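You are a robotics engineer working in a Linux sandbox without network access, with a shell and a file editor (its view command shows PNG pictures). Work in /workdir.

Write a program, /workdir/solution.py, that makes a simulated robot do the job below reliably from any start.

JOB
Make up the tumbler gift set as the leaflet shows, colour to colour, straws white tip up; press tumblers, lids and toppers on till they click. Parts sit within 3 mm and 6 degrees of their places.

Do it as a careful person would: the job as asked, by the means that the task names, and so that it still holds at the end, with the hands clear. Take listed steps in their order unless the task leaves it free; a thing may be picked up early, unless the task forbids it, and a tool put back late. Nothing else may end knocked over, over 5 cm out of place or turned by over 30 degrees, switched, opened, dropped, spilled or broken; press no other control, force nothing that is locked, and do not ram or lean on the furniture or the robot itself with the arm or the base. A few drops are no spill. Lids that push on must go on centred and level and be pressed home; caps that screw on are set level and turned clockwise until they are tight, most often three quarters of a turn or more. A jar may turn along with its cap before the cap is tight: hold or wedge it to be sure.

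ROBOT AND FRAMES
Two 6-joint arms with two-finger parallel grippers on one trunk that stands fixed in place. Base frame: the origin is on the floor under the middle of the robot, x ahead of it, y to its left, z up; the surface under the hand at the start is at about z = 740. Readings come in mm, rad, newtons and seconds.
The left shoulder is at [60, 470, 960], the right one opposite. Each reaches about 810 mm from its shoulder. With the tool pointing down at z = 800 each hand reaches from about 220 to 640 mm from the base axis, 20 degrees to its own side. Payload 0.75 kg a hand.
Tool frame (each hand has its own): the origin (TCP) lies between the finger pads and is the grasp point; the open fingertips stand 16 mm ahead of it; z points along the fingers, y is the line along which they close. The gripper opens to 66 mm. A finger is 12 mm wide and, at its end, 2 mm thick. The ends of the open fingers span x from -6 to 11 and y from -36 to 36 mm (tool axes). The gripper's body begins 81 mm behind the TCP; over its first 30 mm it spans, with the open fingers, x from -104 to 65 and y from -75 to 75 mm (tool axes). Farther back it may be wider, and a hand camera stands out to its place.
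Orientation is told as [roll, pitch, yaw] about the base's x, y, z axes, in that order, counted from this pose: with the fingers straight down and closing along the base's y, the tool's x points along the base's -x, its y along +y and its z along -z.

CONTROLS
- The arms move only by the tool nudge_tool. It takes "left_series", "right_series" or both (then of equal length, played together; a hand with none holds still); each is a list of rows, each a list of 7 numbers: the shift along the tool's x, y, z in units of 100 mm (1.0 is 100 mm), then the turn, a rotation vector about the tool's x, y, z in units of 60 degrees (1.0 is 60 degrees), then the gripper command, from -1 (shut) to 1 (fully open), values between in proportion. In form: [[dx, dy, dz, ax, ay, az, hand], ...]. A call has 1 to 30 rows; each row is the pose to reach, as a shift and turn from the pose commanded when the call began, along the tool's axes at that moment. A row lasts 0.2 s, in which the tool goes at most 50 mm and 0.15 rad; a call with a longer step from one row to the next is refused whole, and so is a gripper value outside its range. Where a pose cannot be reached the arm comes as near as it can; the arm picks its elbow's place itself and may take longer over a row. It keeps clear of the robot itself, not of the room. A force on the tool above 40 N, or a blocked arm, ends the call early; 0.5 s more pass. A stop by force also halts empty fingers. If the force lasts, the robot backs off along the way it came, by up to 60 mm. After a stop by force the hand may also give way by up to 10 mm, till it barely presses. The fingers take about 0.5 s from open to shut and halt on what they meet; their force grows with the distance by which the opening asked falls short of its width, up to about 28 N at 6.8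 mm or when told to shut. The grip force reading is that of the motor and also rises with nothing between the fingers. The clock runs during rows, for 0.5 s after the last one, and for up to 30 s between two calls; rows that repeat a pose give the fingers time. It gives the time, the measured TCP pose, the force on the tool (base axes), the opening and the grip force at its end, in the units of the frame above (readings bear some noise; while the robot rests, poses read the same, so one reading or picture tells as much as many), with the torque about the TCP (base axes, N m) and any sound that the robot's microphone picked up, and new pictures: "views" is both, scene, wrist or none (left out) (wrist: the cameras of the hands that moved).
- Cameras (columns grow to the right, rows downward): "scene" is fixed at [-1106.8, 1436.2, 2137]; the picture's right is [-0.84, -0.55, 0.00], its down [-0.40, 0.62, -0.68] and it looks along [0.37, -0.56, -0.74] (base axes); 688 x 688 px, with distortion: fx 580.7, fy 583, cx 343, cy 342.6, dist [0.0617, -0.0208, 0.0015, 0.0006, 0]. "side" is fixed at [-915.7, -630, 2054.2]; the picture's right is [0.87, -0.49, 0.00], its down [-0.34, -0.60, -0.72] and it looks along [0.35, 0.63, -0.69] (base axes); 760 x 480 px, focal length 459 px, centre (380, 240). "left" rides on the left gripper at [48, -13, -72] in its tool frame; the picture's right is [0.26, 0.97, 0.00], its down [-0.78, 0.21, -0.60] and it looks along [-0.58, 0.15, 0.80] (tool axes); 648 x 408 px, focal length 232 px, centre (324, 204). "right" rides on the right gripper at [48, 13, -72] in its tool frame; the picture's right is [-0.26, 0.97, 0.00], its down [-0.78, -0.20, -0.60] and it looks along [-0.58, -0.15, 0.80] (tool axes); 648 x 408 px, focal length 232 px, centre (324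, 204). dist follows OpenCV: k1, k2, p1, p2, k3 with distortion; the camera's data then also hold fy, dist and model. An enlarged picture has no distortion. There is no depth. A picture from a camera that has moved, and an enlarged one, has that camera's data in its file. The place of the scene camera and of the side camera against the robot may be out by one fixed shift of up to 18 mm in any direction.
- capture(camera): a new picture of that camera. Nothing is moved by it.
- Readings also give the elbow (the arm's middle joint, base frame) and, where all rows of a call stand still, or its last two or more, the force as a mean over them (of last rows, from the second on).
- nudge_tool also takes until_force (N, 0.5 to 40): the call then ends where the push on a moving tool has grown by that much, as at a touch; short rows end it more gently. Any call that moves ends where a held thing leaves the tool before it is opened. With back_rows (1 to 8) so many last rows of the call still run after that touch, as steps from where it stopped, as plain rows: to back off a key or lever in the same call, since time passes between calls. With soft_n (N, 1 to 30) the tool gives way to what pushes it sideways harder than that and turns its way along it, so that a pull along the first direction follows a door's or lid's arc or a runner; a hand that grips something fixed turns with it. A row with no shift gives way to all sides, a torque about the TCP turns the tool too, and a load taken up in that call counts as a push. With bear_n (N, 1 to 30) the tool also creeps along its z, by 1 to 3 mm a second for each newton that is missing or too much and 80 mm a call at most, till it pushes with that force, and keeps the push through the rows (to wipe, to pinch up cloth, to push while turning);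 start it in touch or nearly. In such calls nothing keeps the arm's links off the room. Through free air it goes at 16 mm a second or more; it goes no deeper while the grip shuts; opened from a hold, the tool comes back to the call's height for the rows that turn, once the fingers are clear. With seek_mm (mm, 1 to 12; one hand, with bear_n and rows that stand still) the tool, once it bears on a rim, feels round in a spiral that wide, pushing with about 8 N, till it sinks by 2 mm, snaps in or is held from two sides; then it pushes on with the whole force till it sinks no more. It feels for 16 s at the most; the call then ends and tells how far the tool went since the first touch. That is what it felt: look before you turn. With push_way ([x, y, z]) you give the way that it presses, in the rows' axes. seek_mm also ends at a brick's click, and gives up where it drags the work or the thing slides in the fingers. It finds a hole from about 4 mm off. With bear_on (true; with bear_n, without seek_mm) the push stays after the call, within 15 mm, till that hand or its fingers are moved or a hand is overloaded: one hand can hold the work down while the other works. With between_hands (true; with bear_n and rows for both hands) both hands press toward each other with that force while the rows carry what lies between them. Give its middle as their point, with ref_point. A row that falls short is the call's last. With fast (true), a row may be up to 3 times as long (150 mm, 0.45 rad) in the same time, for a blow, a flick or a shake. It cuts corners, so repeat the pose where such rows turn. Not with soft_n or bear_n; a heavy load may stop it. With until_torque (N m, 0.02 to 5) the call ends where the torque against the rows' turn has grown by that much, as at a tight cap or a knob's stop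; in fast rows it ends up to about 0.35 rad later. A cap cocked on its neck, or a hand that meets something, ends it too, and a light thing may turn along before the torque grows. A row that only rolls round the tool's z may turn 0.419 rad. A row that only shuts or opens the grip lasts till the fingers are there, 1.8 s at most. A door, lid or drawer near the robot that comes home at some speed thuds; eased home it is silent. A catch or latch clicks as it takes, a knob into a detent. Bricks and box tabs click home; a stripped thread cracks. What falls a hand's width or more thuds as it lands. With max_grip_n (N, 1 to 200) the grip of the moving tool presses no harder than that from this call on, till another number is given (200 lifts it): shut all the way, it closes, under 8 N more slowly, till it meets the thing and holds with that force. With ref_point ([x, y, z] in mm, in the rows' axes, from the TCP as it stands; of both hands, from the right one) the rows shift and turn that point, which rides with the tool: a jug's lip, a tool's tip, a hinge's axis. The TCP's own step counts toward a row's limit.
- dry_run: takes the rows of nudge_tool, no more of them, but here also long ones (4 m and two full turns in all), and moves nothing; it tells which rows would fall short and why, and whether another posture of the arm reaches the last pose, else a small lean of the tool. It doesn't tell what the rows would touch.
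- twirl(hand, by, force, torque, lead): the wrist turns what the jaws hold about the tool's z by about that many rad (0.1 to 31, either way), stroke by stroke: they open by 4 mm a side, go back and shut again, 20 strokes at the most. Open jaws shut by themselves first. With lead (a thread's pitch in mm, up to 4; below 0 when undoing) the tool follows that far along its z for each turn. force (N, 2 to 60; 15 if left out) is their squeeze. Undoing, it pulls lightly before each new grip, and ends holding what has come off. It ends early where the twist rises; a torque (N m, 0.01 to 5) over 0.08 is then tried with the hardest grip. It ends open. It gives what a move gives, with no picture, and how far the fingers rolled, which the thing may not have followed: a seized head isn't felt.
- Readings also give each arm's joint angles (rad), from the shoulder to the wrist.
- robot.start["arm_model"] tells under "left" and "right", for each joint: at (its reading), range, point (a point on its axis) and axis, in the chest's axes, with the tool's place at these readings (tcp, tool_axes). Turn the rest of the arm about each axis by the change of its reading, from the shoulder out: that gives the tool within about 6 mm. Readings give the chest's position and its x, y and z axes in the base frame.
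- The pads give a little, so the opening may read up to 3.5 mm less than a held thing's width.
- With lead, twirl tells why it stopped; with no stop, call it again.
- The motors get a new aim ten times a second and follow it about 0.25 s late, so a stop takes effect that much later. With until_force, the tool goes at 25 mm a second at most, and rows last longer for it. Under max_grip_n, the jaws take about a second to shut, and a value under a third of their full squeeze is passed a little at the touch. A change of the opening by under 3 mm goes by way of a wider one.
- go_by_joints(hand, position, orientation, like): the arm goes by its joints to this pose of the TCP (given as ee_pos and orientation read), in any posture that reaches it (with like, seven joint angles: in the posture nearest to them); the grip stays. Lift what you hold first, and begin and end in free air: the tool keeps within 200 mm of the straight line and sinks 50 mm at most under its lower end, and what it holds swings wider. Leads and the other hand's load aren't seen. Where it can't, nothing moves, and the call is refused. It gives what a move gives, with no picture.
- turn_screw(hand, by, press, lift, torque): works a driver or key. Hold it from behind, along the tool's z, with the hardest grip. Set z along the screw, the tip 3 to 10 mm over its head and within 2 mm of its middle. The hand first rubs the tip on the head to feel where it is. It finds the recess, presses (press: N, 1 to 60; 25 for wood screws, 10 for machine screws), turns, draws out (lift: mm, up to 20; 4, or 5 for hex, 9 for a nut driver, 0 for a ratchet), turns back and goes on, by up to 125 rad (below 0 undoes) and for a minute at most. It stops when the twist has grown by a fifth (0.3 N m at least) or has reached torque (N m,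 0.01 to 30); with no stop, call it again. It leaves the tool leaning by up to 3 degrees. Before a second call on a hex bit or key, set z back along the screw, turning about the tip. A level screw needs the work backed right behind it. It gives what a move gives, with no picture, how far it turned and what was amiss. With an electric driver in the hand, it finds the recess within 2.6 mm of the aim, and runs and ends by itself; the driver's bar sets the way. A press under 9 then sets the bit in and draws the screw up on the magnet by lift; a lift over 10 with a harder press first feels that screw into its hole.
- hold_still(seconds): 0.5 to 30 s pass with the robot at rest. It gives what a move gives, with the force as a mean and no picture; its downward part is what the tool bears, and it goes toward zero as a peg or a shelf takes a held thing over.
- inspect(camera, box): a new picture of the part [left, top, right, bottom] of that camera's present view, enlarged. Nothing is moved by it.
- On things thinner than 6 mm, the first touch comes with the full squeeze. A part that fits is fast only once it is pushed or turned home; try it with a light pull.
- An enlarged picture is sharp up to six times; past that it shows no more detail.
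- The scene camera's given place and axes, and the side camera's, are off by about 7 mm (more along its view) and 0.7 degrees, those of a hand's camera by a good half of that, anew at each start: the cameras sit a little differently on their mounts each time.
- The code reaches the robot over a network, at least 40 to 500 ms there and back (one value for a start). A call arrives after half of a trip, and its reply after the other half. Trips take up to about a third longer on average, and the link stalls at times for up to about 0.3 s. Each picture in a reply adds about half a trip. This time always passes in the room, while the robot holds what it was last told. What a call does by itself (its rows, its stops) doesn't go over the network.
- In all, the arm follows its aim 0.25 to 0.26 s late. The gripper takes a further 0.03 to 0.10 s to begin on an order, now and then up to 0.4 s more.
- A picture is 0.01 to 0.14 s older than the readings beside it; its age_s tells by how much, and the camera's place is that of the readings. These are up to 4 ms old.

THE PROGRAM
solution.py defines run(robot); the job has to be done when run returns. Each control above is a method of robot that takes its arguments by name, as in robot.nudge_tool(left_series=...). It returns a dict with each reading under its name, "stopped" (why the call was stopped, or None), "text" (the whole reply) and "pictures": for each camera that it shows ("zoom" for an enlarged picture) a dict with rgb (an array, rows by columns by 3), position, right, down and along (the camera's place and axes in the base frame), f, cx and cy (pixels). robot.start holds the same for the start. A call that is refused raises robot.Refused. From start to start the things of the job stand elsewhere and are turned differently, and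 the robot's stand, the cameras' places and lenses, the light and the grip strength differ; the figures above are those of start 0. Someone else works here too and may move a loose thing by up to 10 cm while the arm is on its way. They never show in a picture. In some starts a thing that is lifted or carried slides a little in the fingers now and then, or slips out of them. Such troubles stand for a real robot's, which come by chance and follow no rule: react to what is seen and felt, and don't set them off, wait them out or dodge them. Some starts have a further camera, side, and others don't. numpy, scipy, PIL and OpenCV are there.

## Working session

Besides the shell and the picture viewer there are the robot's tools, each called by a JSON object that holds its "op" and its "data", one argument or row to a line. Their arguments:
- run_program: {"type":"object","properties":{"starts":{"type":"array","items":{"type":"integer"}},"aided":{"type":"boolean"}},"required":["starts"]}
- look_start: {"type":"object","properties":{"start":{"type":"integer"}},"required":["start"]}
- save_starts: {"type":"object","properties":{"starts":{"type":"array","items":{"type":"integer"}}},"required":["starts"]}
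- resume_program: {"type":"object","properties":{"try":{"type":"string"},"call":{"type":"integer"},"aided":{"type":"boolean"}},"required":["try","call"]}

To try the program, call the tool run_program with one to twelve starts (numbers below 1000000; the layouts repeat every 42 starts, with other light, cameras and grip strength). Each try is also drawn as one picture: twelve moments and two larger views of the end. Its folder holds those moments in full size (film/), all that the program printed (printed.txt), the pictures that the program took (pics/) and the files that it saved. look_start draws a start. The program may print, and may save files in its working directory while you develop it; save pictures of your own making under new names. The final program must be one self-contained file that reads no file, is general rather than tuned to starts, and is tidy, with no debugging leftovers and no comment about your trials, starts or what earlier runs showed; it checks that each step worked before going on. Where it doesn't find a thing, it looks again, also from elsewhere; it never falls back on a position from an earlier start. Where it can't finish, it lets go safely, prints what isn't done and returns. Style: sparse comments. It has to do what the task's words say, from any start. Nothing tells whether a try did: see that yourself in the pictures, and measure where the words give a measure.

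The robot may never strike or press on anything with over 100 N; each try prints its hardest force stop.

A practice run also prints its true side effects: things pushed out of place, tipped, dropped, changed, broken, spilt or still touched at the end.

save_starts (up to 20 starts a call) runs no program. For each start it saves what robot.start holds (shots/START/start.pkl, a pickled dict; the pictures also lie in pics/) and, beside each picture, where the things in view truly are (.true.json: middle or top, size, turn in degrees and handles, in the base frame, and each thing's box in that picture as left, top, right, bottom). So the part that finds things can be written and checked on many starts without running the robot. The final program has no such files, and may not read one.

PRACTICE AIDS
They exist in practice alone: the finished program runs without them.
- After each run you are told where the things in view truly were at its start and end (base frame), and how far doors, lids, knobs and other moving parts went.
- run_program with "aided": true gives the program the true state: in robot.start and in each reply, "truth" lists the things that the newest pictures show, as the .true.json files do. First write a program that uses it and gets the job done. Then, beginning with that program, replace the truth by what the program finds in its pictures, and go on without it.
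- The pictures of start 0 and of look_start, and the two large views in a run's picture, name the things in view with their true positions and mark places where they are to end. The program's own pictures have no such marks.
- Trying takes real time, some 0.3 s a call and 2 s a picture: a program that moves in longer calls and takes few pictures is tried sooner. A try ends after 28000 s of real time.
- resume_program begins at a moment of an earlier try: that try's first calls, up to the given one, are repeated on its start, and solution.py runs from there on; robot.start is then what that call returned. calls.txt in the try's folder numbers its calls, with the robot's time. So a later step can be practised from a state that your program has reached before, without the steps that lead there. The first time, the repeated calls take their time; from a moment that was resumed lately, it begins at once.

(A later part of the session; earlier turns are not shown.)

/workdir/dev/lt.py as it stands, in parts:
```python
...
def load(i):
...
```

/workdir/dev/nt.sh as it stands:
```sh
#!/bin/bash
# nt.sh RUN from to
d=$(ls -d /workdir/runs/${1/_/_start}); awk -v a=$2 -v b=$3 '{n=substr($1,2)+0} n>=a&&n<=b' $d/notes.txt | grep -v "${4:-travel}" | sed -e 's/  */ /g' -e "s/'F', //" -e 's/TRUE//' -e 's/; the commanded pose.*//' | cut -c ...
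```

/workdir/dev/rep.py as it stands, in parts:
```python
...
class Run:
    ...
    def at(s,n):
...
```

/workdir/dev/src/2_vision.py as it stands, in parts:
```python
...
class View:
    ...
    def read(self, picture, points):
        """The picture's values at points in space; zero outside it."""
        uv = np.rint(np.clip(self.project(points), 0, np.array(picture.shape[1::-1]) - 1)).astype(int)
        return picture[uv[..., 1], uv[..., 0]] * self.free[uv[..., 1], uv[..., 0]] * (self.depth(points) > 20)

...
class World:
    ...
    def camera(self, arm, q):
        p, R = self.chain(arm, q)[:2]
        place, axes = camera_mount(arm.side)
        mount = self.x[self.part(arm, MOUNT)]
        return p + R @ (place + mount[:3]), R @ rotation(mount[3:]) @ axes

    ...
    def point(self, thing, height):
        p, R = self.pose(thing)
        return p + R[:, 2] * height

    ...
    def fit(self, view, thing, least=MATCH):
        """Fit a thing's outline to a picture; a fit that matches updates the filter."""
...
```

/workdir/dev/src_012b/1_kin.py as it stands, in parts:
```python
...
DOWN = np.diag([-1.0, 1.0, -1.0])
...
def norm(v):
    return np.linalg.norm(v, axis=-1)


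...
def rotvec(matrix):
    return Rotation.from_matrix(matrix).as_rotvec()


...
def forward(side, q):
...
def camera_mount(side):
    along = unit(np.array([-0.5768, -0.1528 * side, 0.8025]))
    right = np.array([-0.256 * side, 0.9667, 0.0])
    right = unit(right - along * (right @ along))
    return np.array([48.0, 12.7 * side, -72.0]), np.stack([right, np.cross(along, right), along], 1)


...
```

View /workdir/runs/013_start26/film.png

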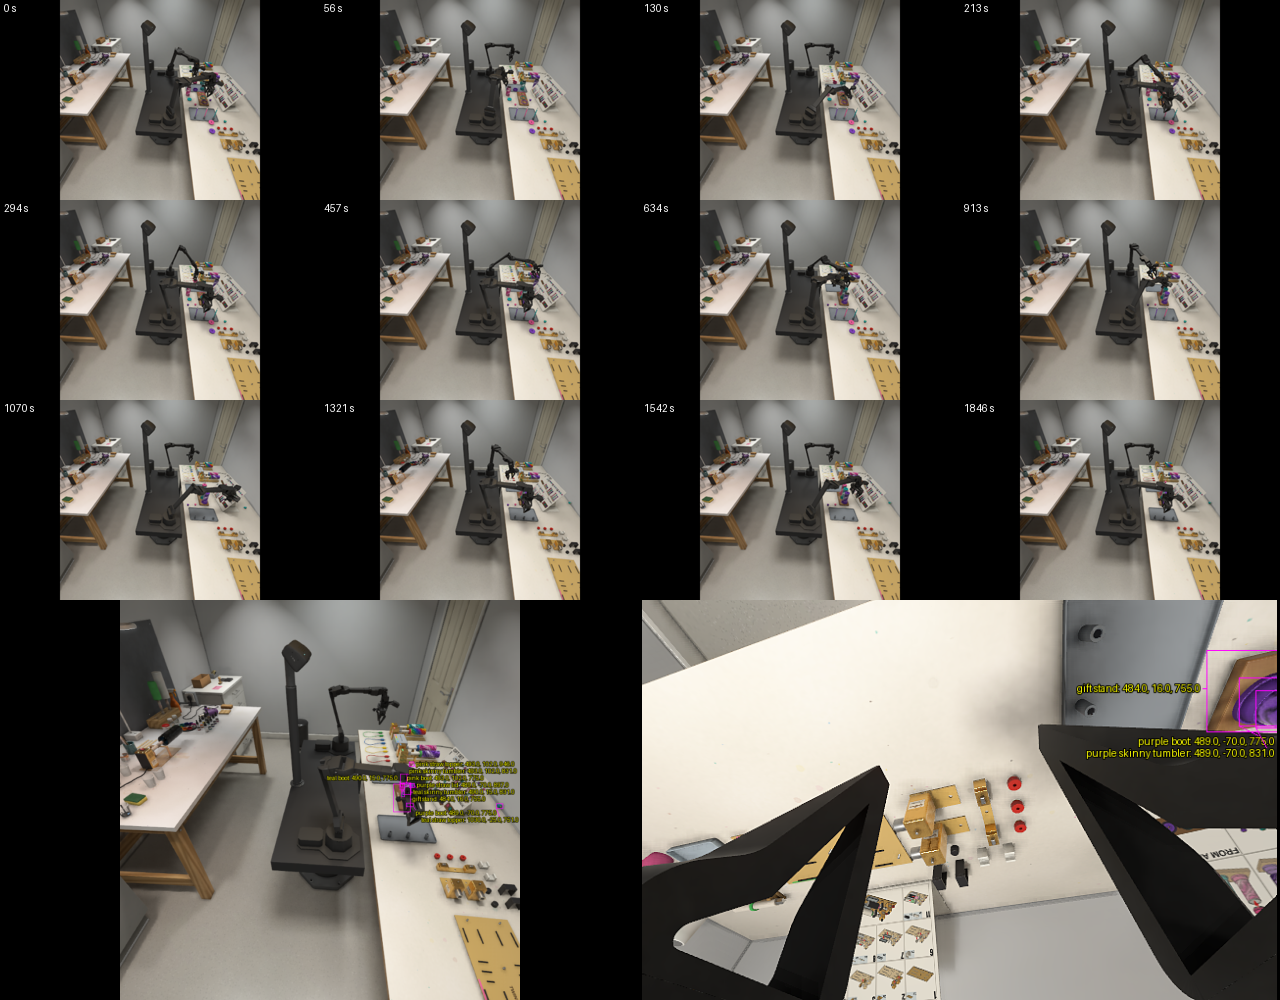

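```bash
cd /workdir; export OMP_NUM_THREADS=1 OPENBLAS_NUM_THREADS=1; cat > /tmp/dr.py <<'EOF'
import pickle,glob,re,numpy as np
np.set_printoptions(precision=0,suppress=True)
nm={'tumbler':'skinny tumbler','lid':'straw lid','topper':'straw topper'}
rows=[]
for d in sorted(glob.glob('/workdir/runs/0*')):
    try: L=open(d+'/notes.txt').read().split('\n'); log=pickle.load(open(d+'/log.pkl','rb'))['log']
    except Exception: continue
    test=None
    for l in L:
        m=re.match(r'\[(\d+)\] dropped test (.*)\[(.*)\]',l)
        if m: test=(int(m[1]),'flip' in m[2],np.array(m[3].split(),float))
        m=re.match(r'\[(\d+)\] dropped (pink|teal|purple) (\w+) \[(.*)\]',l)
        if m:
            n=int(m[1]); p=np.array(m[4].split(),float); name=m[2]+' '+nm.get(m[3],m[3]); inj=test is not None and n-test[0]<12
            end=None
            for _,k,o in log[n:n+16]:
                for t in o.get('truth') or []:
                    if t['name']==name: end=t
            rows.append((m[3],p[2]-740,d[14:],'inj' if inj else 'NAT',inj and test[1],p,end and np.array(end['centre']),end and end['tilt']))
for r in sorted(rows,key=lambda r:r[:2]): print(r[0],int(r[1]),r[2],r[3],'flip' if r[4] else '',r[5],r[6],r[7],r[6] is not None and int(np.linalg.norm((r[6]-r[5])[:2])))
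EOF
python3 /tmp/dr.py
```

```text
boot 59 011_start12 inj  [479. 348. 800.] [446. 414. 757.] 0 74
boot 60 011_start12 inj  [436. 180. 800.] [372. 198. 753.] 0 66
boot 66 011_start17 inj  [482. 238. 807.] [452. 315. 757.] 0 82
boot 97 010_start1 inj  [453. 448. 837.] [439. 462. 757.] 0 19
boot 126 011_start17 inj flip [372. 370. 867.] [332. 302. 757.] 0 78
boot 128 011_start5 inj flip [382. 247. 868.] [347. 212. 753.] 180 49
boot 152 011_start2 inj  [446. 225. 893.] [448. 232. 779.] 61 6
boot 158 011_start2 inj flip [ 620. -254.  899.] [ 923. -466.  753.] 0 369
boot 160 011_start5 inj flip [385. 126. 900.] [383.  48. 762.] 20 77
boot 160 010_start7 inj flip [423. 227. 901.] [396. 307. 774.] 52 84
boot 164 011_start12 inj flip [427. 228. 904.] [396. 256. 753.] 180 41
lid 126 011_start2 inj flip [ 416. -454.  866.] [ 269. -407.  749.] 0 154
lid 127 011_start12 inj flip [ 425. -364.  867.] [ 323. -427.  749.] 180 119
lid 127 011_start2 inj flip [ 419. -454.  868.] [ 231. -352.  749.] 0 213
lid 127 011_start17 inj flip [ 418. -304.  868.] [ 383. -274.  751.] 6 46
lid 127 012_start8 inj flip [409. 311. 868.] [486. 303. 753.] 0 77
lid 128 011_start5 inj flip [ 420. -208.  868.] [ 425. -182.  749.] 0 27
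lid 157 011_start17 inj flip [ 398. -150.  898.] [ 384. -203.  753.] 0 55
lid 158 012_start6 inj flip [ 475. -283.  898.] [ 319. -336.  768.] 66 164
lid 161 012_start3 inj flip [ 378. -305.  902.] [ 340. -400.  749.] 0 102
lid 172 010_start1 inj  [314. 149. 912.] [320. 147. 749.] 0 6
lid 206 012_start8 inj  [ 426. -166.  947.] [ 435. -163.  753.] 0 9
straw 74 011_start2 inj  [ 417. -206.  814.] [ 339. -339.  774.] 98 154
straw 122 010_start1 inj  [429.  93. 862.] [408.  53. 755.] 97 44
straw 131 011_start2 inj  [ 362. -174.  871.] [ 345. -132.  756.] 85 45
straw 136 012_start13 inj  [ 350. -149.  876.] [ 380. -122.  753.] 87 40
straw 198 012_start6 inj  [539. -44. 938.] [636. -28. 744.] 90 98
straw 211 012_start3 inj  [419. 160. 952.] [309. 131. 744.] 90 113
straw 234 012_start8 inj  [ 454. -139.  974.] [579.  11. 744.] 90 195
topper 56 012_start6 inj  [331.  32. 797.] [363. -16. 752.] 0 58
topper 61 012_start13 inj  [323. -46. 801.] [ 356. -122.  756.] 0 82
topper 78 011_start2 inj  [ 473. -166.  818.] [ 429. -222.  755.] 75 71
topper 80 011_start17 inj  [432.  16. 820.] [381.  -9. 752.] 0 56
topper 89 011_start5 inj  [403. 133. 830.] [330.  84. 752.] 0 87
topper 104 012_start3 inj  [ 462. -287.  845.] [ 462. -288.  752.] 0 1
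topper 155 011_start17 inj flip [396. 131. 896.] [401. 283. 756.] 98 152
topper 160 011_start2 inj flip [ 420. -178.  900.] [ 393. -134.  756.] 98 51
topper 176 011_start12 inj  [421. 100. 916.] [320.  87. 752.] 180 101
topper 192 011_start2 inj  [ 481. -220.  932.] [ 396. -573.  751.] 75 362
topper 204 013_start26 NAT  [ 637. -291.  944.] None None False
topper 204 011_start5 inj  [450.  44. 945.] [454.  20. 758.] 60 24
tumbler -33 012_start3 NAT  [472. 276. 706.] [458. 208. 831.] 180 68
tumbler 31 013_start26 NAT  [712. 304. 772.] None None False
tumbler 59 011_start17 inj  [461. 431. 800.] [420. 499. 805.] 0 79
tumbler 60 011_start12 inj  [347. 538. 800.] [338. 466. 776.] 95 73
tumbler 61 011_start5 inj  [470. 460. 801.] [456. 442. 771.] 90 22
tumbler 68 011_start17 inj  [560. 257. 809.] [682. 353. 767.] 90 154
tumbler 73 012_start3 inj  [434. 262. 814.] [489. 393. 775.] 86 142
tumbler 83 012_start3 inj  [496. 287. 823.] [470. 366. 809.] 0 83
tumbler 83 012_start13 inj  [558. 222. 824.] [483. 379. 771.] 90 173
tumbler 84 011_start5 inj  [368. 282. 824.] [398. 318. 783.] 74 47
tumbler 84 010_start1 inj  [521. 130. 825.] [543. 342. 796.] 90 213
tumbler 85 011_start5 inj  [356. 418. 825.] [245. 463. 769.] 103 119
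tumbler 86 012_start13 inj  [516.  60. 826.] [545. 144. 853.] 0 89
tumbler 106 011_start2 inj  [473. 168. 846.] [457. 324. 771.] 90 157
tumbler 108 011_start17 inj  [414. 151. 848.] [361. 188. 805.] 0 64
tumbler 118 011_start2 inj  [406. 261. 859.] [386. 245. 796.] 90 25
tumbler 139 010_start7 inj flip [366. 195. 880.] [468. 217. 790.] 70 104
tumbler 145 011_start2 inj  [423. 217. 886.] [382. 386. 778.] 83 173
tumbler 186 011_start12 inj flip [195. 214. 926.] [175. 112. 105.] 51 104
tumbler 243 011_start12 inj flip [396.  79. 983.] [388.  82. 767.] 90 8
```

```bash
cd /workdir; grep -h "home?.*topper" runs/013_*/notes.txt | cut -c1-150; echo; dev/nt.sh 013_25 0 600 | grep -B32 -A3 "home? teal topper"; echo; dev/nt.sh 013_26 741 772 xxx
```

```text
[445] home? purple topper aside 0.4 high -0.1 lean 0.4 True [-0.3  0.  13.3]
[472] home? pink topper aside 0.1 high -0.3 lean 0.8 True [ 0.1 -0.1 13.2]
[489] home? purple topper aside 0.3 high -0.3 lean 0.1 True [-0.5  0.3 13.2]
[516] home? teal topper aside 0.5 high -0.1 lean 0.5 True [-0.  -0.3 13.3]
[563] home? pink topper aside 0.3 high -0.3 lean 0.3 True [-0.  -0.4 13.1]
[480] home? purple topper aside 0.3 high -0.2 lean 0.4 True [-0.2  0.6 13.2]
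[524] home? teal topper aside 0.2 high -0.3 lean 0.6 True [ 0.4  0.4 13.2]
[567] home? pink topper aside 0.2 high -0.3 lean 0.6 True [ 0.3  0.4 13.2]
[456] home? purple topper aside 0.3 high -0.2 lean 0.6 True [-0.   0.2 13.2]
[484] home? teal topper aside 0.2 high -0.2 lean 1.6 True [-0.7 -1.8 13.2]
[512] home? pink topper aside 0.3 high -0.1 lean 1.7 True [-1.5  1.  13.3]
[741] home? purple topper aside 0.6 high -0.1 lean 0.5 True [-0.   0.7 13.3]
[799] home? pink topper aside 0.2 high -0.4 lean 0.3 True [ 0.8 -0.1 13.1]
[440] home? teal topper aside 0.2 high -0.2 lean 0.2 True [-0.5  0.1 13.3]
[472] home? pink topper aside 0.2 high -0.3 lean 0.1 True [ 0.4  0.1 13.1]
[505] home? purple topper aside 0.2 high -0.3 lean 0.1 True [-0.5 -0.3 13.2]
[451] home? teal topper aside 0.0 high -0.2 lean 0.5 True [ 0.5 -0.1 13.2]
[497] home? purple topper aside 0.2 high -0.2 lean 0.4 True [ 0.7 -0.4 13.2]
[524] home? pink topper aside 0.3 high -0.3 lean 0.5 True [ 0.1 -0.3 13.2]
[494] home? teal topper aside 0.6 high -0.1 lean 1.3 True [ 0.3  0.3 13.3]
[523] home? purple topper aside 0.4 high -0.2 lean 0.4 True [ 0.2  0.1 13.3]
[550] home? pink topper aside 0.0 high -0.3 lean 0.2 True [ 0.8  0.3 13.2]

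[450] in est off [-0. 0.1 4. ] lean [-0. 0.2] ([6.2, 6.8, 0.5], 33.4) 22.1 
[451] TEXT None ['heard: snap']
[451] down est off [ 0.8 0.1 -0.1] lean [-0.2 -0.2] click ([10.0, 8.5, 1.2], 32.9) 22.1 
[455] look r f416 purple straw 13 1.00 1 | purple topper 84 0.89 0
[456] look l f1153 purple straw 16 1.00 1 | purple topper 90 1.00 0
[456] left est off [ 0.2 -0. -0.2] lean [ 0.6 -0. ] click ([9.5, 10.1, 2.7], 0.1) 39.3 
[456] home? purple topper aside 0.3 high -0.2 lean 0.6 True [-0. 0.2 13.2]
[456] teal topper: right cost 3.6 tilt 40 yaw -250 h 18 axis z 1.00 skew 0 None None
[459] look r f450 teal topper 88 0.94 0
[461] look r f424 teal topper 89 0.97 0
[461] servo [1.1 0.6 0.8]
[463] look r f406 teal topper 88 0.97 0
[463] servo [-0.8 -0.4 -0.5]
[464] gap 21.9 ([1.2, 0.1, 0.2], 33.5)
[466] look r f232 teal topper 40 1.00 1
[466] held cost 2.0 tilt 41 h 17 None None None
[469] look r f232 teal straw 35 1.00 0 | teal topper 40 1.00 0
[469] observe cost 5.2 doubt 1.5 at -135
[471] look r f428 teal straw 51 0.96 0 | teal topper 69 0.99 0
[472] look l f974 teal straw 47 0.96 0 | teal topper 40 0.97 0
[474] look r f424 teal straw 52 0.81 7 | teal topper 68 0.99 0
[475] look l f1099 teal straw 52 0.98 0 | teal topper 45 0.98 3
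[476] servo [ 0.2 -0.8 -0.9]
[476] above est off [ 0.3 -0.9 12.6] lean [-0.2 0.2] ([-1.7, -4.0, -1.9], 32.7) 21.9 
[477] in est off [-0.2 -1. 3.5] lean [-0. 0.2] ([-4.7, -6.1, -2.7], 32.7) 21.9 
[478] down est off [ 0. -0.3 1.1] lean [-0.1 0.1] ([-6.8, -5.9, -3.1], 32.9) 21.9 
[479] TEXT None ['heard: snap']
[479] pushed [-1.1 -1.3 -0. ] ([-5.5, -6.3, 7.5], 33.5)
[479] pressed est off [-1.2 -1.9 -0.7] lean [0.1 0.8] click ([-5.5, -6.3, 7.5], 33.5) 21.9 
[483] look r f446 teal straw 10 1.00 0 | teal topper 75 0.89 0
[484] look l f1125 teal straw 18 0.83 3 | teal topper 90 0.96 0
[484] left est off [ 0.1 0.1 -0.2] lean [-0.4 -1.6] click ([-0.1, -0.3, -1.5], 0.0) 39.2 
[484] home? teal topper aside 0.2 high -0.2 lean 1.6 True [-0.7 -1.8 13.2]
[484] pink topper: left cost 0.3 tilt 20 yaw -40 h 17 axis z 1.00 skew 0 None None
[487] look l f511 pink topper 93 0.95 0
[489] look l f450 pink topper 92 0.97 0

[741] look l f1074 purple straw 16 0.94 0 | purple topper 88 0.95 2
[741] left est off [-0.3 0.6 -0.1] lean [ 0.2 -0.5] click ([5.0, 5.8, 1.7], 0.1) 38.9 
[741] home? purple topper aside 0.6 high -0.1 lean 0.5 True [-0. 0.7 13.3]
[741] pink topper: left cost 0.8 tilt 30 yaw -60 h 17 axis z 1.00 skew 0 None None
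[741] travel right lift 0 pull 0 spare 6 ends [28.3 60. ]
[742] travel left lift 0 pull 0 spare 5 ends [60. 30.3]
[744] look l f442 pink topper 94 0.91 0
[746] look l f397 pink topper 88 0.00 0 !!
[746] MISHAP pink topper: the pink topper is not where it was
[749] travel left lift 60 pull 80 spare 1 ends [-8.3 60. ]
[751] travel right lift 0 pull 0 spare 36 ends [60. 60.]
[753] travel right lift 0 pull 0 spare 36 ends [60. 60.]
[755] travel right lift 0 pull 0 spare 36 ends [60. 60.]
[757] travel right lift 0 pull 0 spare 36 ends [60. 60.]
[758] travel left lift 0 pull 0 spare 36 ends [60. 60.]
[760] sightings 0.82 [338.1 -32. 752.5] [-0.5 0.9 0.1] 0.20 [471.2 -81.4 747.2] [ 0.5 -0.9 -0. ] 0.33 [513.4 -32.3 887.9] [-1. -0.1 -0.2] 0.06 [467.2 -9.6 935.5] [-0. 1. -0.]
[760] travel left lift 0 pull 0 spare 36 ends [60. 60.]
[761] travel right lift 0 pull 0 spare 26 ends [60. 50.3]
[763] travel right lift 0 pull 0 spare 19 ends [51.3 49.1]
[765] travel right lift 0 pull 0 spare 17 ends [48.4 41.2]
[767] travel right lift 0 pull 0 spare 5 ends [40.6 60. ]
[768] travel left lift 0 pull 0 spare 25 ends [60. 49.1]
[770] pose merit 304 [337.7 -30.8 752.5] [-0.5 0.8 0.2] ['90 0.99', '87 0.92', '76 1.00', '96 0.84']
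[770] pose merit -38 [338.4 -31.7 750.5] [ 0.1 0. -1. ] ['75 0.27', '74 0.32', '69 0.39', '78 0.72']
[770] pose merit -75 [338.5 -33.4 752.5] [ 0.5 -0.9 -0.1] ['82 0.43', '91 0.29', '89 0.36', '78 0.44']
[770] pose merit -93 [337.8 -32. 751. ] [-0.1 -0.2 1. ] ['87 0.36', '87 0.33', '85 0.32', '93 0.34']
[770] pose merit 312 [337.7 -30.9 752.5] [-0.5 0.8 0.2] ['90 1.00', '88 0.92', '77 1.00', '96 0.84']
[770] pose merit -41 [337.4 -31.1 752.2] [ 0. -0.1 -1. ] ['76 0.22', '78 0.37', '71 0.35', '75 0.73']
[770] pose merit -85 [337.8 -32. 755.5] [0. 0. 1.] ['91 0.32', '88 0.33', '90 0.36', '95 0.41']
[770] pose merit 327 [337.7 -30.9 752.6] [-0.5 0.8 0.2] ['92 1.00', '89 0.99', '78 1.00', '96 0.86']
[770] pose merit 316 [337.6 -30.8 752.5] [-0.5 0.8 0.2] ['90 0.99', '89 0.97', '76 1.00', '96 0.84']
[770] pose merit -57 [338. -31.6 752.7] [ 0.5 -0.8 -0.3] ['83 0.39', '100 0.42', '93 0.39', '76 0.51']
[770] pose merit 316 [337.6 -30.8 752.5] [-0.5 0.8 0.2] ['90 0.99', '89 0.97', '76 1.00', '96 0.84']
[770] pose merit -57 [338. -31.6 752.7] [ 0.5 -0.8 -0.3] ['83 0.39', '100 0.42', '93 0.39', '76 0.51']
[770] located pink topper [337.7 -30.9 752.6] [-48.3 84.8 22.1] None
[770] pink topper: right cost 4.7 tilt 50 yaw -240 h 16 axis z 0.22 skew 0 None None
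[770] travel left lift 0 pull 0 spare 28 ends [48.1 60. ]
[771] travel right lift 30 pull 80 spare 2 ends [60. 32.4]
```

```bash
cd /workdir; dev/nt.sh 013_14 324 381 xxx; dev/nt.sh 013_26 378 396 xxx
```

```text
[324] look r f1050 pink tumbler 44 0.93 2 | pink lid 85 1.00 1
[324] left est off [-0. -0. -0.] lean [-0. -0.4] click ([-5.2, 2.7, -2.8], 0.1) 65.4 
[324] home? pink lid aside 0.1 high -0.0 lean 0.4 True [-0. -0.1 9. ]
[324] purple straw: left cost 0.4 tilt 30 yaw -60 h 152 axis z 1.00 skew 0 None None
[324] travel right lift 0 pull 0 spare 36 ends [60. 60.]
[325] travel left lift 0 pull 0 spare 3 ends [26.5 33. ]
[327] look l f519 purple straw 83 0.96 2
[329] look l f470 purple straw 93 0.99 0
[329] servo [-1.5 0.4 0.5]
[331] look l f426 purple straw 97 0.96 0
[331] servo [-0.3 -1.1 1.1]
[332] gap 6.9 ([0.6, -2.1, -0.4], 30.6)
[334] look l f232 purple straw 52 1.00 0
[334] held cost 0.2 tilt 30 h 153 None None None
[334] travel left lift 0 pull 80 spare 3 ends [14.8 25.9]
[336] look l f232 purple lid 8 1.00 1 | purple straw 48 0.96 0
[336] observe cost 2.9 doubt 5.3 at 148
[336] travel right lift 0 pull 0 spare 36 ends [60. 60.]
[338] look l f670 purple lid 15 1.00 0 | purple straw 43 0.95 1
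[339] look r f815 purple lid 80 0.99 0 | purple straw 34 1.00 1
[341] look l f647 purple lid 18 1.00 2 | purple straw 40 1.00 0
[342] look r f915 purple lid 78 1.00 0 | purple straw 25 1.00 1
[343] servo [0.9 1. 1.1]
[344] servo [-0.2 -0.4 0.5]
[344] above est off [ 0.1 -0.6 132. ] lean [-0.1 0.1] ([0.4, -1.0, -1.5], 31.1) 6.8 
[345] in est off [ 0.8 -1.7 126.7] lean [-0.5 0.4] ([-0.3, -0.4, 1.1], 30.7) 6.8 
[347] look l f232 purple lid 10 1.00 0 | purple straw 44 0.95 0
[349] look l f647 purple lid 17 1.00 0 | purple straw 42 0.95 0
[350] look r f900 purple lid 78 0.99 0 | purple straw 27 1.00 0
[351] servo [0.4 0.1 0.7]
[351] above est off [ 1.1 -0.3 132.2] lean [-0.3 0.1] ([4.2, -3.9, 1.4], 31.4) 6.8 
[352] in est off [ 3.8 -2.5 127.2] lean [-0.7 0.5] ([8.4, -7.1, 6.2], 31.0) 6.8 
[354] look l f232 purple lid 10 1.00 0 | purple straw 45 0.93 0
[354] observe cost 5.0 doubt 3.5 at 148
[354] travel right lift 0 pull 0 spare 29 ends [60. 60.]
[356] look l f656 purple lid 18 1.00 0 | purple straw 42 0.95 0
[357] look r f909 purple lid 78 0.96 1 | purple straw 29 1.00 0
[359] look l f643 purple lid 14 1.00 2 | purple straw 42 0.95 0
[360] look r f936 purple lid 77 0.97 0 | purple straw 25 1.00 0
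[361] servo [0.5 0.8 0.1]
[361] above est off [ 0.2 1.4 131.6] lean [ 0.1 -0.2] ([-1.0, 0.0, -2.1], 31.0) 6.8 
[362] in est off [ 2.1 -1.2 126.5] lean [-0.6 0.3] ([1.9, -2.0, 1.3], 30.5) 6.8 
[362] MISHAP purple straw: the purple straw does not go in
[364] held cost 0.3 tilt 30 h 153 None None None
[364] travel right lift 0 pull 0 spare 36 ends [60. 60.]
[365] travel left lift 0 pull 0 spare 3 ends [26. 25.9]
[367] look l f232 purple lid 4 0.00 0 !! | purple straw 50 0.98 0
[367] observe cost 6.5 doubt 5.0 at 148
[367] travel right lift 0 pull 0 spare 36 ends [60. 60.]
[369] look l f661 purple lid 9 1.00 0 | purple straw 46 0.96 0
[370] look r f801 purple lid 80 1.00 0 | purple straw 34 1.00 0
[372] look l f643 purple lid 17 1.00 0 | purple straw 42 0.95 0
[373] look r f909 purple lid 78 1.00 0 | purple straw 25 0.96 0
[374] servo [ 0.9 -0.9 0. ]
[375] servo [ 0.2 -0.1 -1.2]
[375] above est off [ -0.7 0.3 130.3] lean [ 0.3 -0.1] ([0.0, -0.7, 0.2], 30.5) 6.8 
[376] in est off [ -0.2 0. 121.9] lean [ 0. -0.1] ([-2.8, 2.2, -2.0], 31.0) 6.8 
[377] down est off [ 3.3 0.2 -0.1] lean [-0.4 0.2] ([1.1, -0.4, -0.5], 30.9) 6.8 
[380] look l f503 purple lid 60 0.93 0 | purple straw 55 1.00 0
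[381] look r f1080 purple lid 81 0.99 0 | purple straw 54 0.52 0
[381] left est off [0.3 0.9 0.2] lean [ 0.1 -0.2] ([-3.6, 2.0, -1.8], 0.0) 23.5 
[381] home? purple straw aside 0.7 high 0.2 lean 0.3 False [ 0.5 0.5 82.7]
[381] teal straw: left cost 5.8 tilt 60 yaw -60 h 153 axis z 1.00 skew 0 None None
[381] travel right lift 0 pull 0 spare 36 ends [60. 60.]
[379] look r f232 teal straw 32 1.00 0
[379] held cost 2.0 tilt 39 h 152 None None None
[379] travel right lift 150 pull 0 spare 3 ends [16.7 25.9]
[381] look r f232 teal lid 0 0.00 0 !! | teal straw 33 1.00 0
[381] observe cost 2.9 doubt 5.9 at -138
[381] travel left lift 0 pull 0 spare 36 ends [60. 60.]
[383] look r f540 teal lid 0 0.00 0 !! | teal straw 37 0.97 0
[384] look l f794 teal lid 80 1.00 4 | teal straw 36 1.00 2
[386] look r f514 teal lid 0 0.00 0 !! | teal straw 36 0.97 0
[387] look l f883 teal lid 78 0.21 1 !! | teal straw 27 0.93 1
[387] MISHAP teal straw: the teal lid is not where it was
[389] travel right lift 0 pull 0 spare 0 ends [25.2 60. ]
[390] travel left lift 0 pull 0 spare 36 ends [60. 60.]
[392] travel left lift 0 pull 0 spare 36 ends [60. 60.]
[394] travel left lift 0 pull 0 spare 36 ends [60. 60.]
[396] review stand ['51 0.76 0', '96 0.93 0', '136 0.91 1']
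[396] review pink boot ['1 0.00 0', '4 0.00 0', '7 0.86 0']
[396] review teal boot ['0 0.00 0', '4 0.00 0', '6 0.67 0']
[396] review purple boot ['0 0.00 0', '3 0.00 0', '7 0.71 0']
[396] review pink tumbler ['38 0.95 0', '53 0.89 0', '66 0.89 1']
[396] review teal tumbler ['46 0.80 0', '58 0.86 0', '61 0.92 1']
[396] review purple tumbler ['13 0.85 0', '27 0.89 0', '59 0.90 1']
[396] review pink lid ['50 0.66 0', '47 0.96 0', '47 1.00 0']
[396] review teal lid ['41 0.98 0', '45 0.98 0', '63 0.92 0']
[396] review purple lid ['29 1.00 0', '37 1.00 0', '46 1.00 0']
[396] held cost 1.4 tilt 40 h 152 None None None
[396] travel left lift 0 pull 0 spare 36 ends [60. 60.]
```

```bash
cd /workdir; export OMP_NUM_THREADS=1 OPENBLAS_NUM_THREADS=1; python3 dev/rep.py 013_14 341 342 360 373; cp pics/m.png pics/m1.png; python3 dev/rep.py 013_26 384 387 744 746
```

```text
341 [('purple lid', Fit(seen=18, share=np.float64(1.0), surprise=np.float64(2.086459361052079))), ('purple straw', Fit(seen=40, share=np.float64(1.0), surprise=np.float64(0.23746531916330416)))]
342 [('purple lid', Fit(seen=78, share=np.float64(1.0), surprise=np.float64(0.41071913293746676))), ('purple straw', Fit(seen=25, share=np.float64(1.0), surprise=np.float64(0.6819492099337137)))]
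360 [('purple lid', Fit(seen=77, share=np.float64(0.974025974025974), surprise=np.float64(0.06616820182129243))), ('purple straw', Fit(seen=25, share=np.float64(1.0), surprise=np.float64(0.30548359873200864)))]
373 [('purple lid', Fit(seen=78, share=np.float64(1.0), surprise=np.float64(0.10100718953198619))), ('purple straw', Fit(seen=25, share=np.float64(0.96), surprise=np.float64(0.011952016046656267)))]
384 [('teal lid', Fit(seen=80, share=np.float64(1.0), surprise=np.float64(3.859350668531627))), ('teal straw', Fit(seen=36, share=np.float64(1.0), surprise=np.float64(1.5574060207408587)))]
387 [('teal lid', Fit(seen=78, share=np.float64(0.20512820512820512), surprise=np.float64(1.2527709086009045))), ('teal straw', Fit(seen=27, share=np.float64(0.9259259259259259), surprise=np.float64(0.7785848960708371)))]
744 [('pink topper', Fit(seen=94, share=np.float64(0.9148936170212766), surprise=np.float64(0.2202700630092783)))]
746 [('pink topper', Fit(seen=88, share=np.float64(0.0), surprise=np.float64(0.0)))]
```

View /workdir/pics/m1.png

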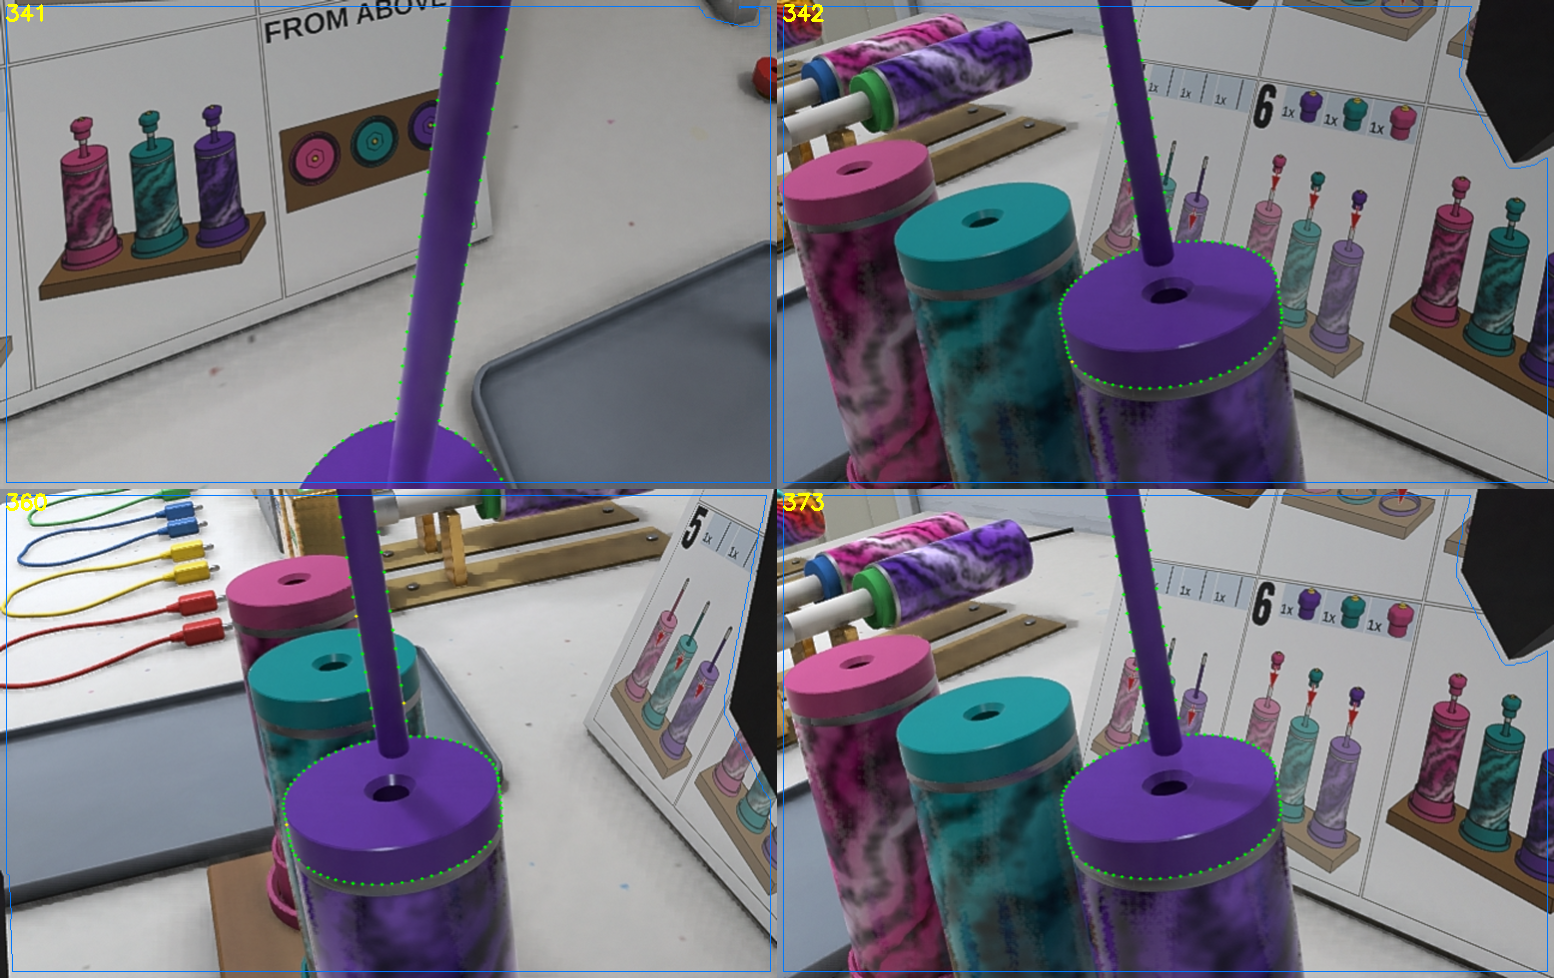

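View /workdir/pics/m.png

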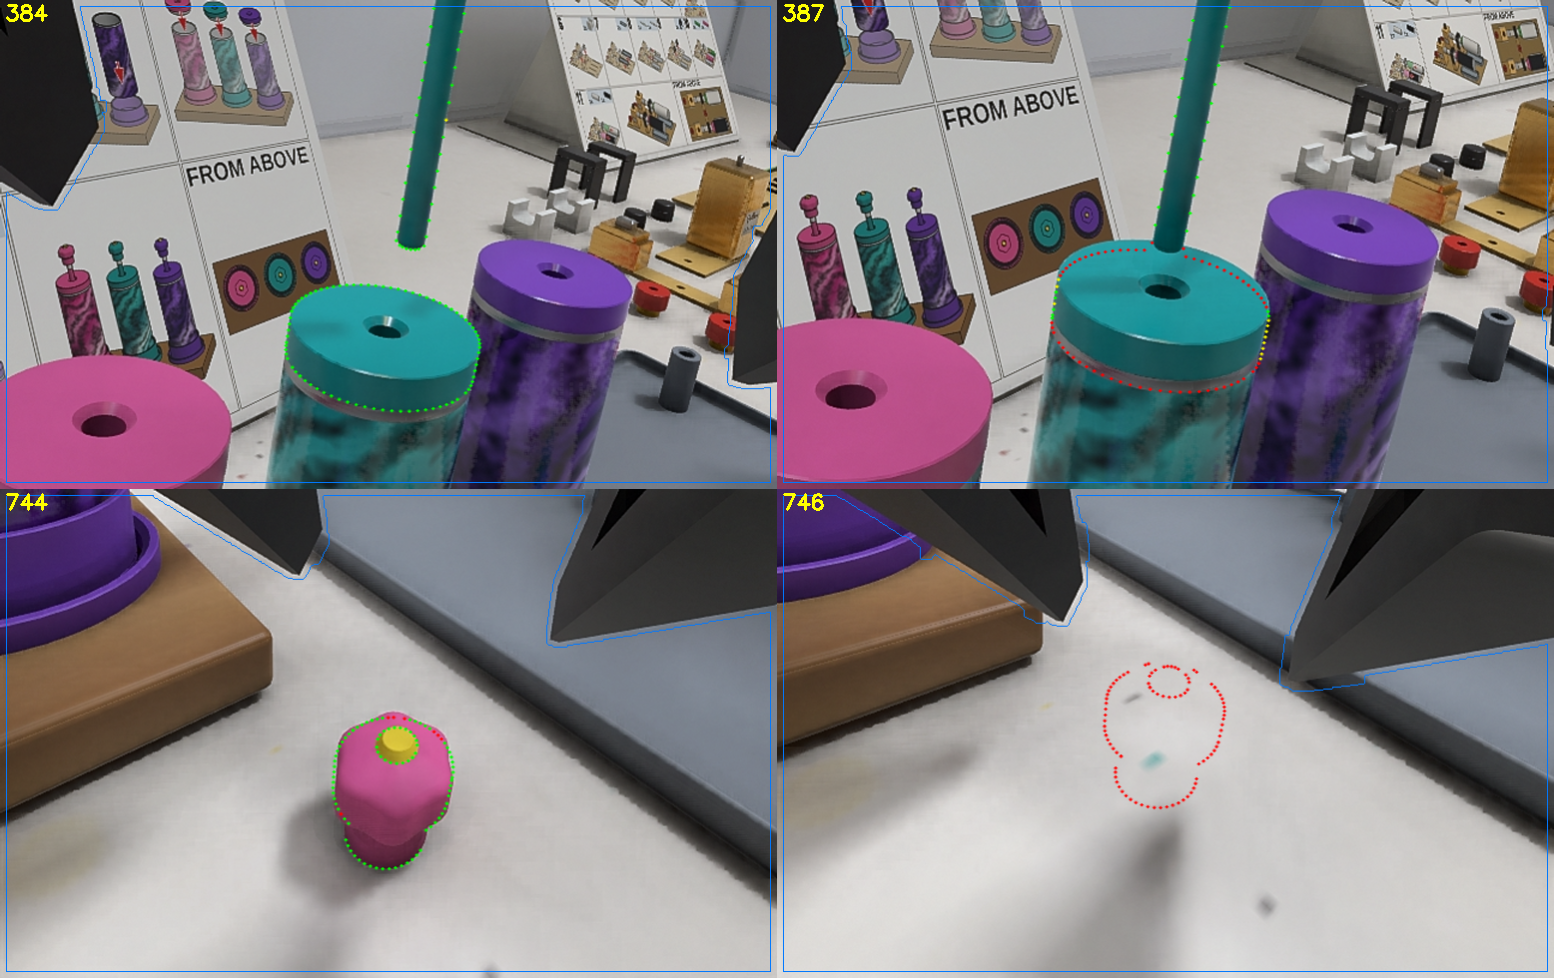

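```bash
cd /workdir; export OMP_NUM_THREADS=1 OPENBLAS_NUM_THREADS=1; cat > /tmp/a.py <<'EOF'
__name__='x'
exec(open('/workdir/dev/rep.py').read())
r=Run('013_26')
for n in range(382,388):
    name,k,o=r.log[n-1]; print(n,name,k.get('box'),o.get('left_ee_pos'),o.get('left_orientation'),{c:(p['f'],p['cx'],p['cy'],p['position'],np.round(p['along'],4).tolist()) for c,p in o['pictures'].items()})
for n in (384,386,387):
    w,v,ts=r.at(n); lid=ts[0]; L=w.arms[0]
    def rel():
        p,R=w.camera(L,L.q); d=(w.point(lid,18)-p)@R; return d
    print(n,'before',rel(),L.q*1000)
    for t in ts: f=w.fit(v,t); print('   after',t,rel(),f)
# centring after the snap
import re
for d in sorted(glob.glob('/workdir/runs/013_*')):
    D=pickle.load(open(d+'/log.pkl','rb')); L=open(d+'/notes.txt').read().split('\n')
    for l in L:
        m=re.match(r'\[(\d+)\] home\? (\w+) topper.*(\[.*\])',l)
        if m:
            n=int(m[1]); s=[s for s in D['servos'] if s['n']<n][-2]
            f=lambda q:forward(s['side'],q).p
            print(d[-8:],m[2],'wanted',f(s['path'][-1])-f(s['before']),'miss',f(s['q'])-f(s['path'][-1]),'final',m[3])
EOF
python3 /tmp/a.py
```

```text
382 nudge_tool None [386.9, 150.4, 1009.4] [-0.042, -0.686, -0.991] {}
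383 inspect [129, 0, 406, 175] None None {'zoom': (540.2, 455.7, 475.6, array([ 422.1,  -44.8, 1123.9]), [0.7438, 0.6128, -0.2666])}
384 inspect [236, 114, 425, 233] None None {'zoom': (794.3, 301.7, 308.6, array([ 332.6,  214.1, 1034.9]), [0.6263, -0.7369, -0.2545])}
385 nudge_tool None [387.8, 149.6, 1010.5] [-0.042, -0.693, -0.989] {}
386 inspect [123, 0, 414, 184] None None {'zoom': (513.7, 447.1, 452.3, array([ 421.5,  -45. , 1107. ]), [0.7509, 0.6136, -0.2442])}
387 inspect [246, 109, 416, 216] None None {'zoom': (883.1, 297.3, 362.2, array([ 332.6,  214. , 1035. ]), [0.6262, -0.737, -0.2543])}
384 before [  7.99 -56.77 270.46] [ 668.97  -19.94 1920.9   417.74  633.43 -598.6 ]
   after teal lid [  8.35 -58.83 269.1 ] Fit(seen=80, share=np.float64(1.0), surprise=np.float64(3.859350668531627))
   after teal straw [  8.35 -58.87 269.25] Fit(seen=36, share=np.float64(1.0), surprise=np.float64(1.5574060207408587))
386 before [  8.41 -61.49 267.71] [ 668.86  -19.9  1920.12  422.38  627.61 -601.01]
   after teal lid [  8.41 -61.49 267.71] Fit(seen=0, share=0.0, surprise=0.0)
   after teal straw [  8.41 -61.49 267.71] Fit(seen=36, share=np.float64(0.9722222222222222), surprise=np.float64(0.018619375813975988))
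387 before [  8.41 -61.46 267.73] [ 668.86  -19.9  1920.12  422.38  627.61 -601.01]
   after teal lid [  8.41 -61.46 267.73] Fit(seen=78, share=np.float64(0.20512820512820512), surprise=np.float64(1.2527709086009045))
   after teal straw [  8.57 -61.43 267.75] Fit(seen=27, share=np.float64(0.9259259259259259), surprise=np.float64(0.7785848960708371))
_start12 purple wanted [-0.88  0.43  0.3 ] miss [ 0.08  0.27 -0.4 ] final [-0.3  0.  13.3]
_start12 pink wanted [ 0.94 -0.53  0.35] miss [-0.84  0.33  0.55] final [ 0.1 -0.1 13.2]
_start14 purple wanted [-0.6  -0.3   0.32] miss [-0.2   1.1   0.38] final [-0.5  0.3 13.2]
_start14 teal wanted [-0.34  0.96  0.3 ] miss [ 0.74 -0.56  0.1 ] final [-0.  -0.3 13.3]
_start14 pink wanted [0.26 0.47 0.31] miss [-0.46 -0.57 -0.11] final [-0.  -0.4 13.1]
_start15 purple wanted [ 0.44 -1.31  0.31] miss [0.46 0.61 0.39] final [-0.2  0.6 13.2]
_start15 teal wanted [-0.63 -0.31  0.29] miss [ 0.53  0.11 -0.19] final [ 0.4  0.4 13.2]
_start15 pink wanted [-1.51  0.54  0.32] miss [0.51 0.36 0.38] final [ 0.3  0.4 13.2]
_start25 purple wanted [-1.26 -0.07  0.35] miss [-0.74  0.67 -0.05] final [-0.   0.2 13.2]
_start25 teal wanted [0.82 1.46 0.19] miss [-0.42  0.34  0.51] final [-0.7 -1.8 13.2]
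_start25 pink wanted [ 0.56 -1.39  0.27] miss [0.44 0.29 0.23] final [-1.5  1.  13.3]
_start26 purple wanted [-1.37 -1.24  0.3 ] miss [-0.13  0.54  1.8 ] final [-0.   0.7 13.3]
_start26 pink wanted [-0.57 -0.49  0.31] miss [ 0.17 -0.01 -0.31] final [ 0.8 -0.1 13.1]
_start27 teal wanted [-0.56  0.48  0.36] miss [-1.24  0.62  0.24] final [-0.5  0.1 13.3]
_start27 pink wanted [-0.73  0.17  0.24] miss [ 0.73 -0.37 -1.14] final [ 0.4  0.1 13.1]
_start27 purple wanted [0.49 1.02 0.31] miss [-0.69 -1.02  0.59] final [-0.5 -0.3 13.2]
_start29 teal wanted [-0.12  0.62  0.27] miss [0.92 0.98 0.13] final [ 0.5 -0.1 13.2]
_start29 purple wanted [-1.21  0.68  0.33] miss [ 0.81 -0.58 -0.03] final [ 0.7 -0.4 13.2]
_start29 pink wanted [-0.68 -0.21  0.31] miss [0.28 0.11 0.39] final [ 0.1 -0.3 13.2]
3_start4 teal wanted [ 0.26 -0.5   0.31] miss [ 0.44  0.3  -0.21] final [ 0.3  0.3 13.3]
3_start4 purple wanted [1.33 0.28 0.32] miss [-0.43  0.12  0.78] final [ 0.2  0.1 13.3]
3_start4 pink wanted [-1.4   0.18  0.29] miss [ 1.2  -0.18 -0.09] final [ 0.8  0.3 13.2]
```

```bash
cd /workdir; export OMP_NUM_THREADS=1 OPENBLAS_NUM_THREADS=1; cat > /tmp/a.py <<'EOF'
exec(open('/workdir/dev/lib.py').read())
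for d in sorted(glob.glob('/workdir/runs/013_*')):
    log=pickle.load(open(d+'/log.pkl','rb'))['log']; last=None; E=[]; N=[]
    for n,(name,k,o) in enumerate(log):
        if 'left_ee_pos' in o: last=o
        if name in('inspect','capture'):
            c=k['camera']; side=-1 if c=='left' else 1; pic=next(iter(o['pictures'].values()))
            Rc=np.array([pic['right'],pic['down'],pic['along']]).T; pl,ax=camera_mount(side); R=Rotation.from_matrix(Rc@ax.T).as_matrix(); p=np.array(pic['position'])-R@pl
            R0=Rotation.from_euler('xyz',last[c+'_orientation']).as_matrix()@DOWN; p0=np.array(last[c+'_ee_pos'])
            nxt=next((o2 for nm,k2,o2 in log[n:] if 'left_ee_pos' in o2),None)
            E.append(np.r_[R0.T@(p-p0),rotvec(R0.T@R)*1000,side]); N.append(n+1)
    E=np.array(E); 
    for s in (-1,1):
        e=E[E[:,6]==s][:,:6]; print(d[-8:],s,'median',np.median(e,0),'mad',1.48*np.median(abs(e-np.median(e,0)),0))
    t=norm(E[:,3:6]); print('   turn>1.5',(t>1.5).sum(),'>3',(t>3).sum(),'>6',(t>6).sum(),'of',len(t),[(n,round(x,1)) for n,x in zip(N,t) if x>4][:12])
print(pic.keys(),pic['right'],pic.get('age_s'))
EOF
python3 /tmp/a.py
```

```text
_start12 -1 median [-0.55 -0.35  0.46  0.84 -0.85  0.3 ] mad [0.37 0.57 0.26 0.84 1.02 0.75]
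_start12 1 median [ 0.56  0.31 -0.64  0.67  0.75  0.11] mad [0.19 0.26 0.15 0.91 1.06 0.53]
   turn>1.5 126 >3 24 >6 4 of 193 [(26, np.float64(4.9)), (49, np.float64(4.7)), (73, np.float64(4.9)), (83, np.float64(4.9)), (128, np.float64(5.0)), (285, np.float64(6.4)), (289, np.float64(7.3)), (308, np.float64(4.4)), (314, np.float64(8.6)), (406, np.float64(7.2)), (444, np.float64(4.8)), (475, np.float64(4.7))]
_start14 -1 median [ 0.19 -1.17  0.19 -0.72 -0.87  0.48] mad [0.57 0.21 0.23 0.83 0.9  0.73]
_start14 1 median [ 0.06  0.46 -0.58  0.63 -1.14 -0.31] mad [0.18 0.15 0.17 0.89 0.85 0.78]
   turn>1.5 141 >3 11 >6 1 of 230 [(5, np.float64(4.7)), (175, np.float64(5.2)), (302, np.float64(4.1)), (528, np.float64(4.3)), (551, np.float64(8.0))]
_start15 -1 median [-0.8   0.33  0.51 -0.01 -0.61 -1.57] mad [0.31 0.63 0.23 0.85 0.97 0.64]
_start15 1 median [ 0.59  0.3  -0.71 -0.35  0.53 -1.43] mad [0.26 0.37 0.18 0.94 0.95 0.65]
   turn>1.5 179 >3 23 >6 4 of 230 [(36, np.float64(4.2)), (58, np.float64(5.1)), (83, np.float64(5.1)), (154, np.float64(4.1)), (160, np.float64(6.2)), (183, np.float64(7.0)), (248, np.float64(4.5)), (270, np.float64(4.5)), (330, np.float64(5.7)), (454, np.float64(8.4)), (462, np.float64(6.3)), (531, np.float64(4.0))]
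_start25 -1 median [ 1.24  0.56 -0.27 -0.18 -0.97 -0.43] mad [0.27 0.26 0.33 0.72 0.89 0.72]
_start25 1 median [ 0.07 -0.18 -0.45  0.06 -0.25 -0.94] mad [0.18 0.21 0.2  1.02 0.99 0.62]
   turn>1.5 120 >3 8 >6 1 of 213 [(60, np.float64(5.6)), (381, np.float64(5.1)), (474, np.float64(6.9)), (499, np.float64(4.9))]
_start26 -1 median [ 1.1  -0.88 -0.02  0.14  0.82 -0.4 ] mad [0.41 0.33 0.26 0.99 0.93 0.74]
_start26 1 median [ 0.03  0.34 -0.41 -0.75  0.31  0.35] mad [0.26 0.25 0.18 0.77 1.04 0.77]
   turn>1.5 179 >3 32 >6 7 of 330 [(48, np.float64(7.6)), (74, np.float64(4.2)), (98, np.float64(5.2)), (103, np.float64(5.7)), (116, np.float64(5.2)), (191, np.float64(6.4)), (238, np.float64(4.7)), (250, np.float64(7.2)), (305, np.float64(7.6)), (340, np.float64(4.4)), (384, np.float64(6.0)), (537, np.float64(5.2))]
_start27 -1 median [ 0.35 -1.2   0.04 -0.32 -0.75  2.27] mad [0.39 0.2  0.27 0.83 1.09 0.66]
_start27 1 median [ 0.05  0.25 -0.55  1.44 -1.41  1.29] mad [0.24 0.18 0.19 1.15 1.02 0.91]
   turn>1.5 199 >3 71 >6 6 of 203 [(28, np.float64(4.1)), (40, np.float64(6.4)), (103, np.float64(6.3)), (151, np.float64(5.0)), (154, np.float64(4.5)), (183, np.float64(4.0)), (215, np.float64(5.7)), (224, np.float64(4.7)), (227, np.float64(5.9)), (253, np.float64(4.1)), (261, np.float64(6.1)), (288, np.float64(8.1))]
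_start29 -1 median [ 1.11  0.73 -0.13  0.71 -0.39  1.  ] mad [0.45 0.36 0.34 0.71 0.77 0.68]
_start29 1 median [ 0.18 -0.38 -0.59  0.67 -0.27  1.06] mad [0.32 0.18 0.22 0.98 0.89 0.75]
   turn>1.5 134 >3 19 >6 2 of 214 [(87, np.float64(7.9)), (102, np.float64(5.6)), (109, np.float64(5.3)), (163, np.float64(4.1)), (184, np.float64(6.7)), (230, np.float64(4.6)), (263, np.float64(4.7)), (350, np.float64(5.7))]
3_start4 -1 median [-0.28 -0.28  0.33  1.82 -0.74 -0.48] mad [0.32 0.44 0.19 0.9  1.37 0.76]
3_start4 1 median [ 0.63  0.23 -0.57  0.32  2.    0.18] mad [0.25 0.27 0.19 1.15 0.95 0.74]
   turn>1.5 215 >3 70 >6 1 of 232 [(7, np.float64(6.6)), (59, np.float64(5.9)), (72, np.float64(4.6)), (152, np.float64(4.8)), (175, np.float64(5.6)), (218, np.float64(4.6)), (277, np.float64(4.8)), (316, np.float64(5.0)), (440, np.float64(4.2)), (510, np.float64(4.5)), (528, np.float64(4.5)), (536, np.float64(4.0))]
dict_keys(['position', 'right', 'down', 'along', 'f', 'cx', 'cy', 'age_s']) [-0.72  0.67  0.17] 0.031
```

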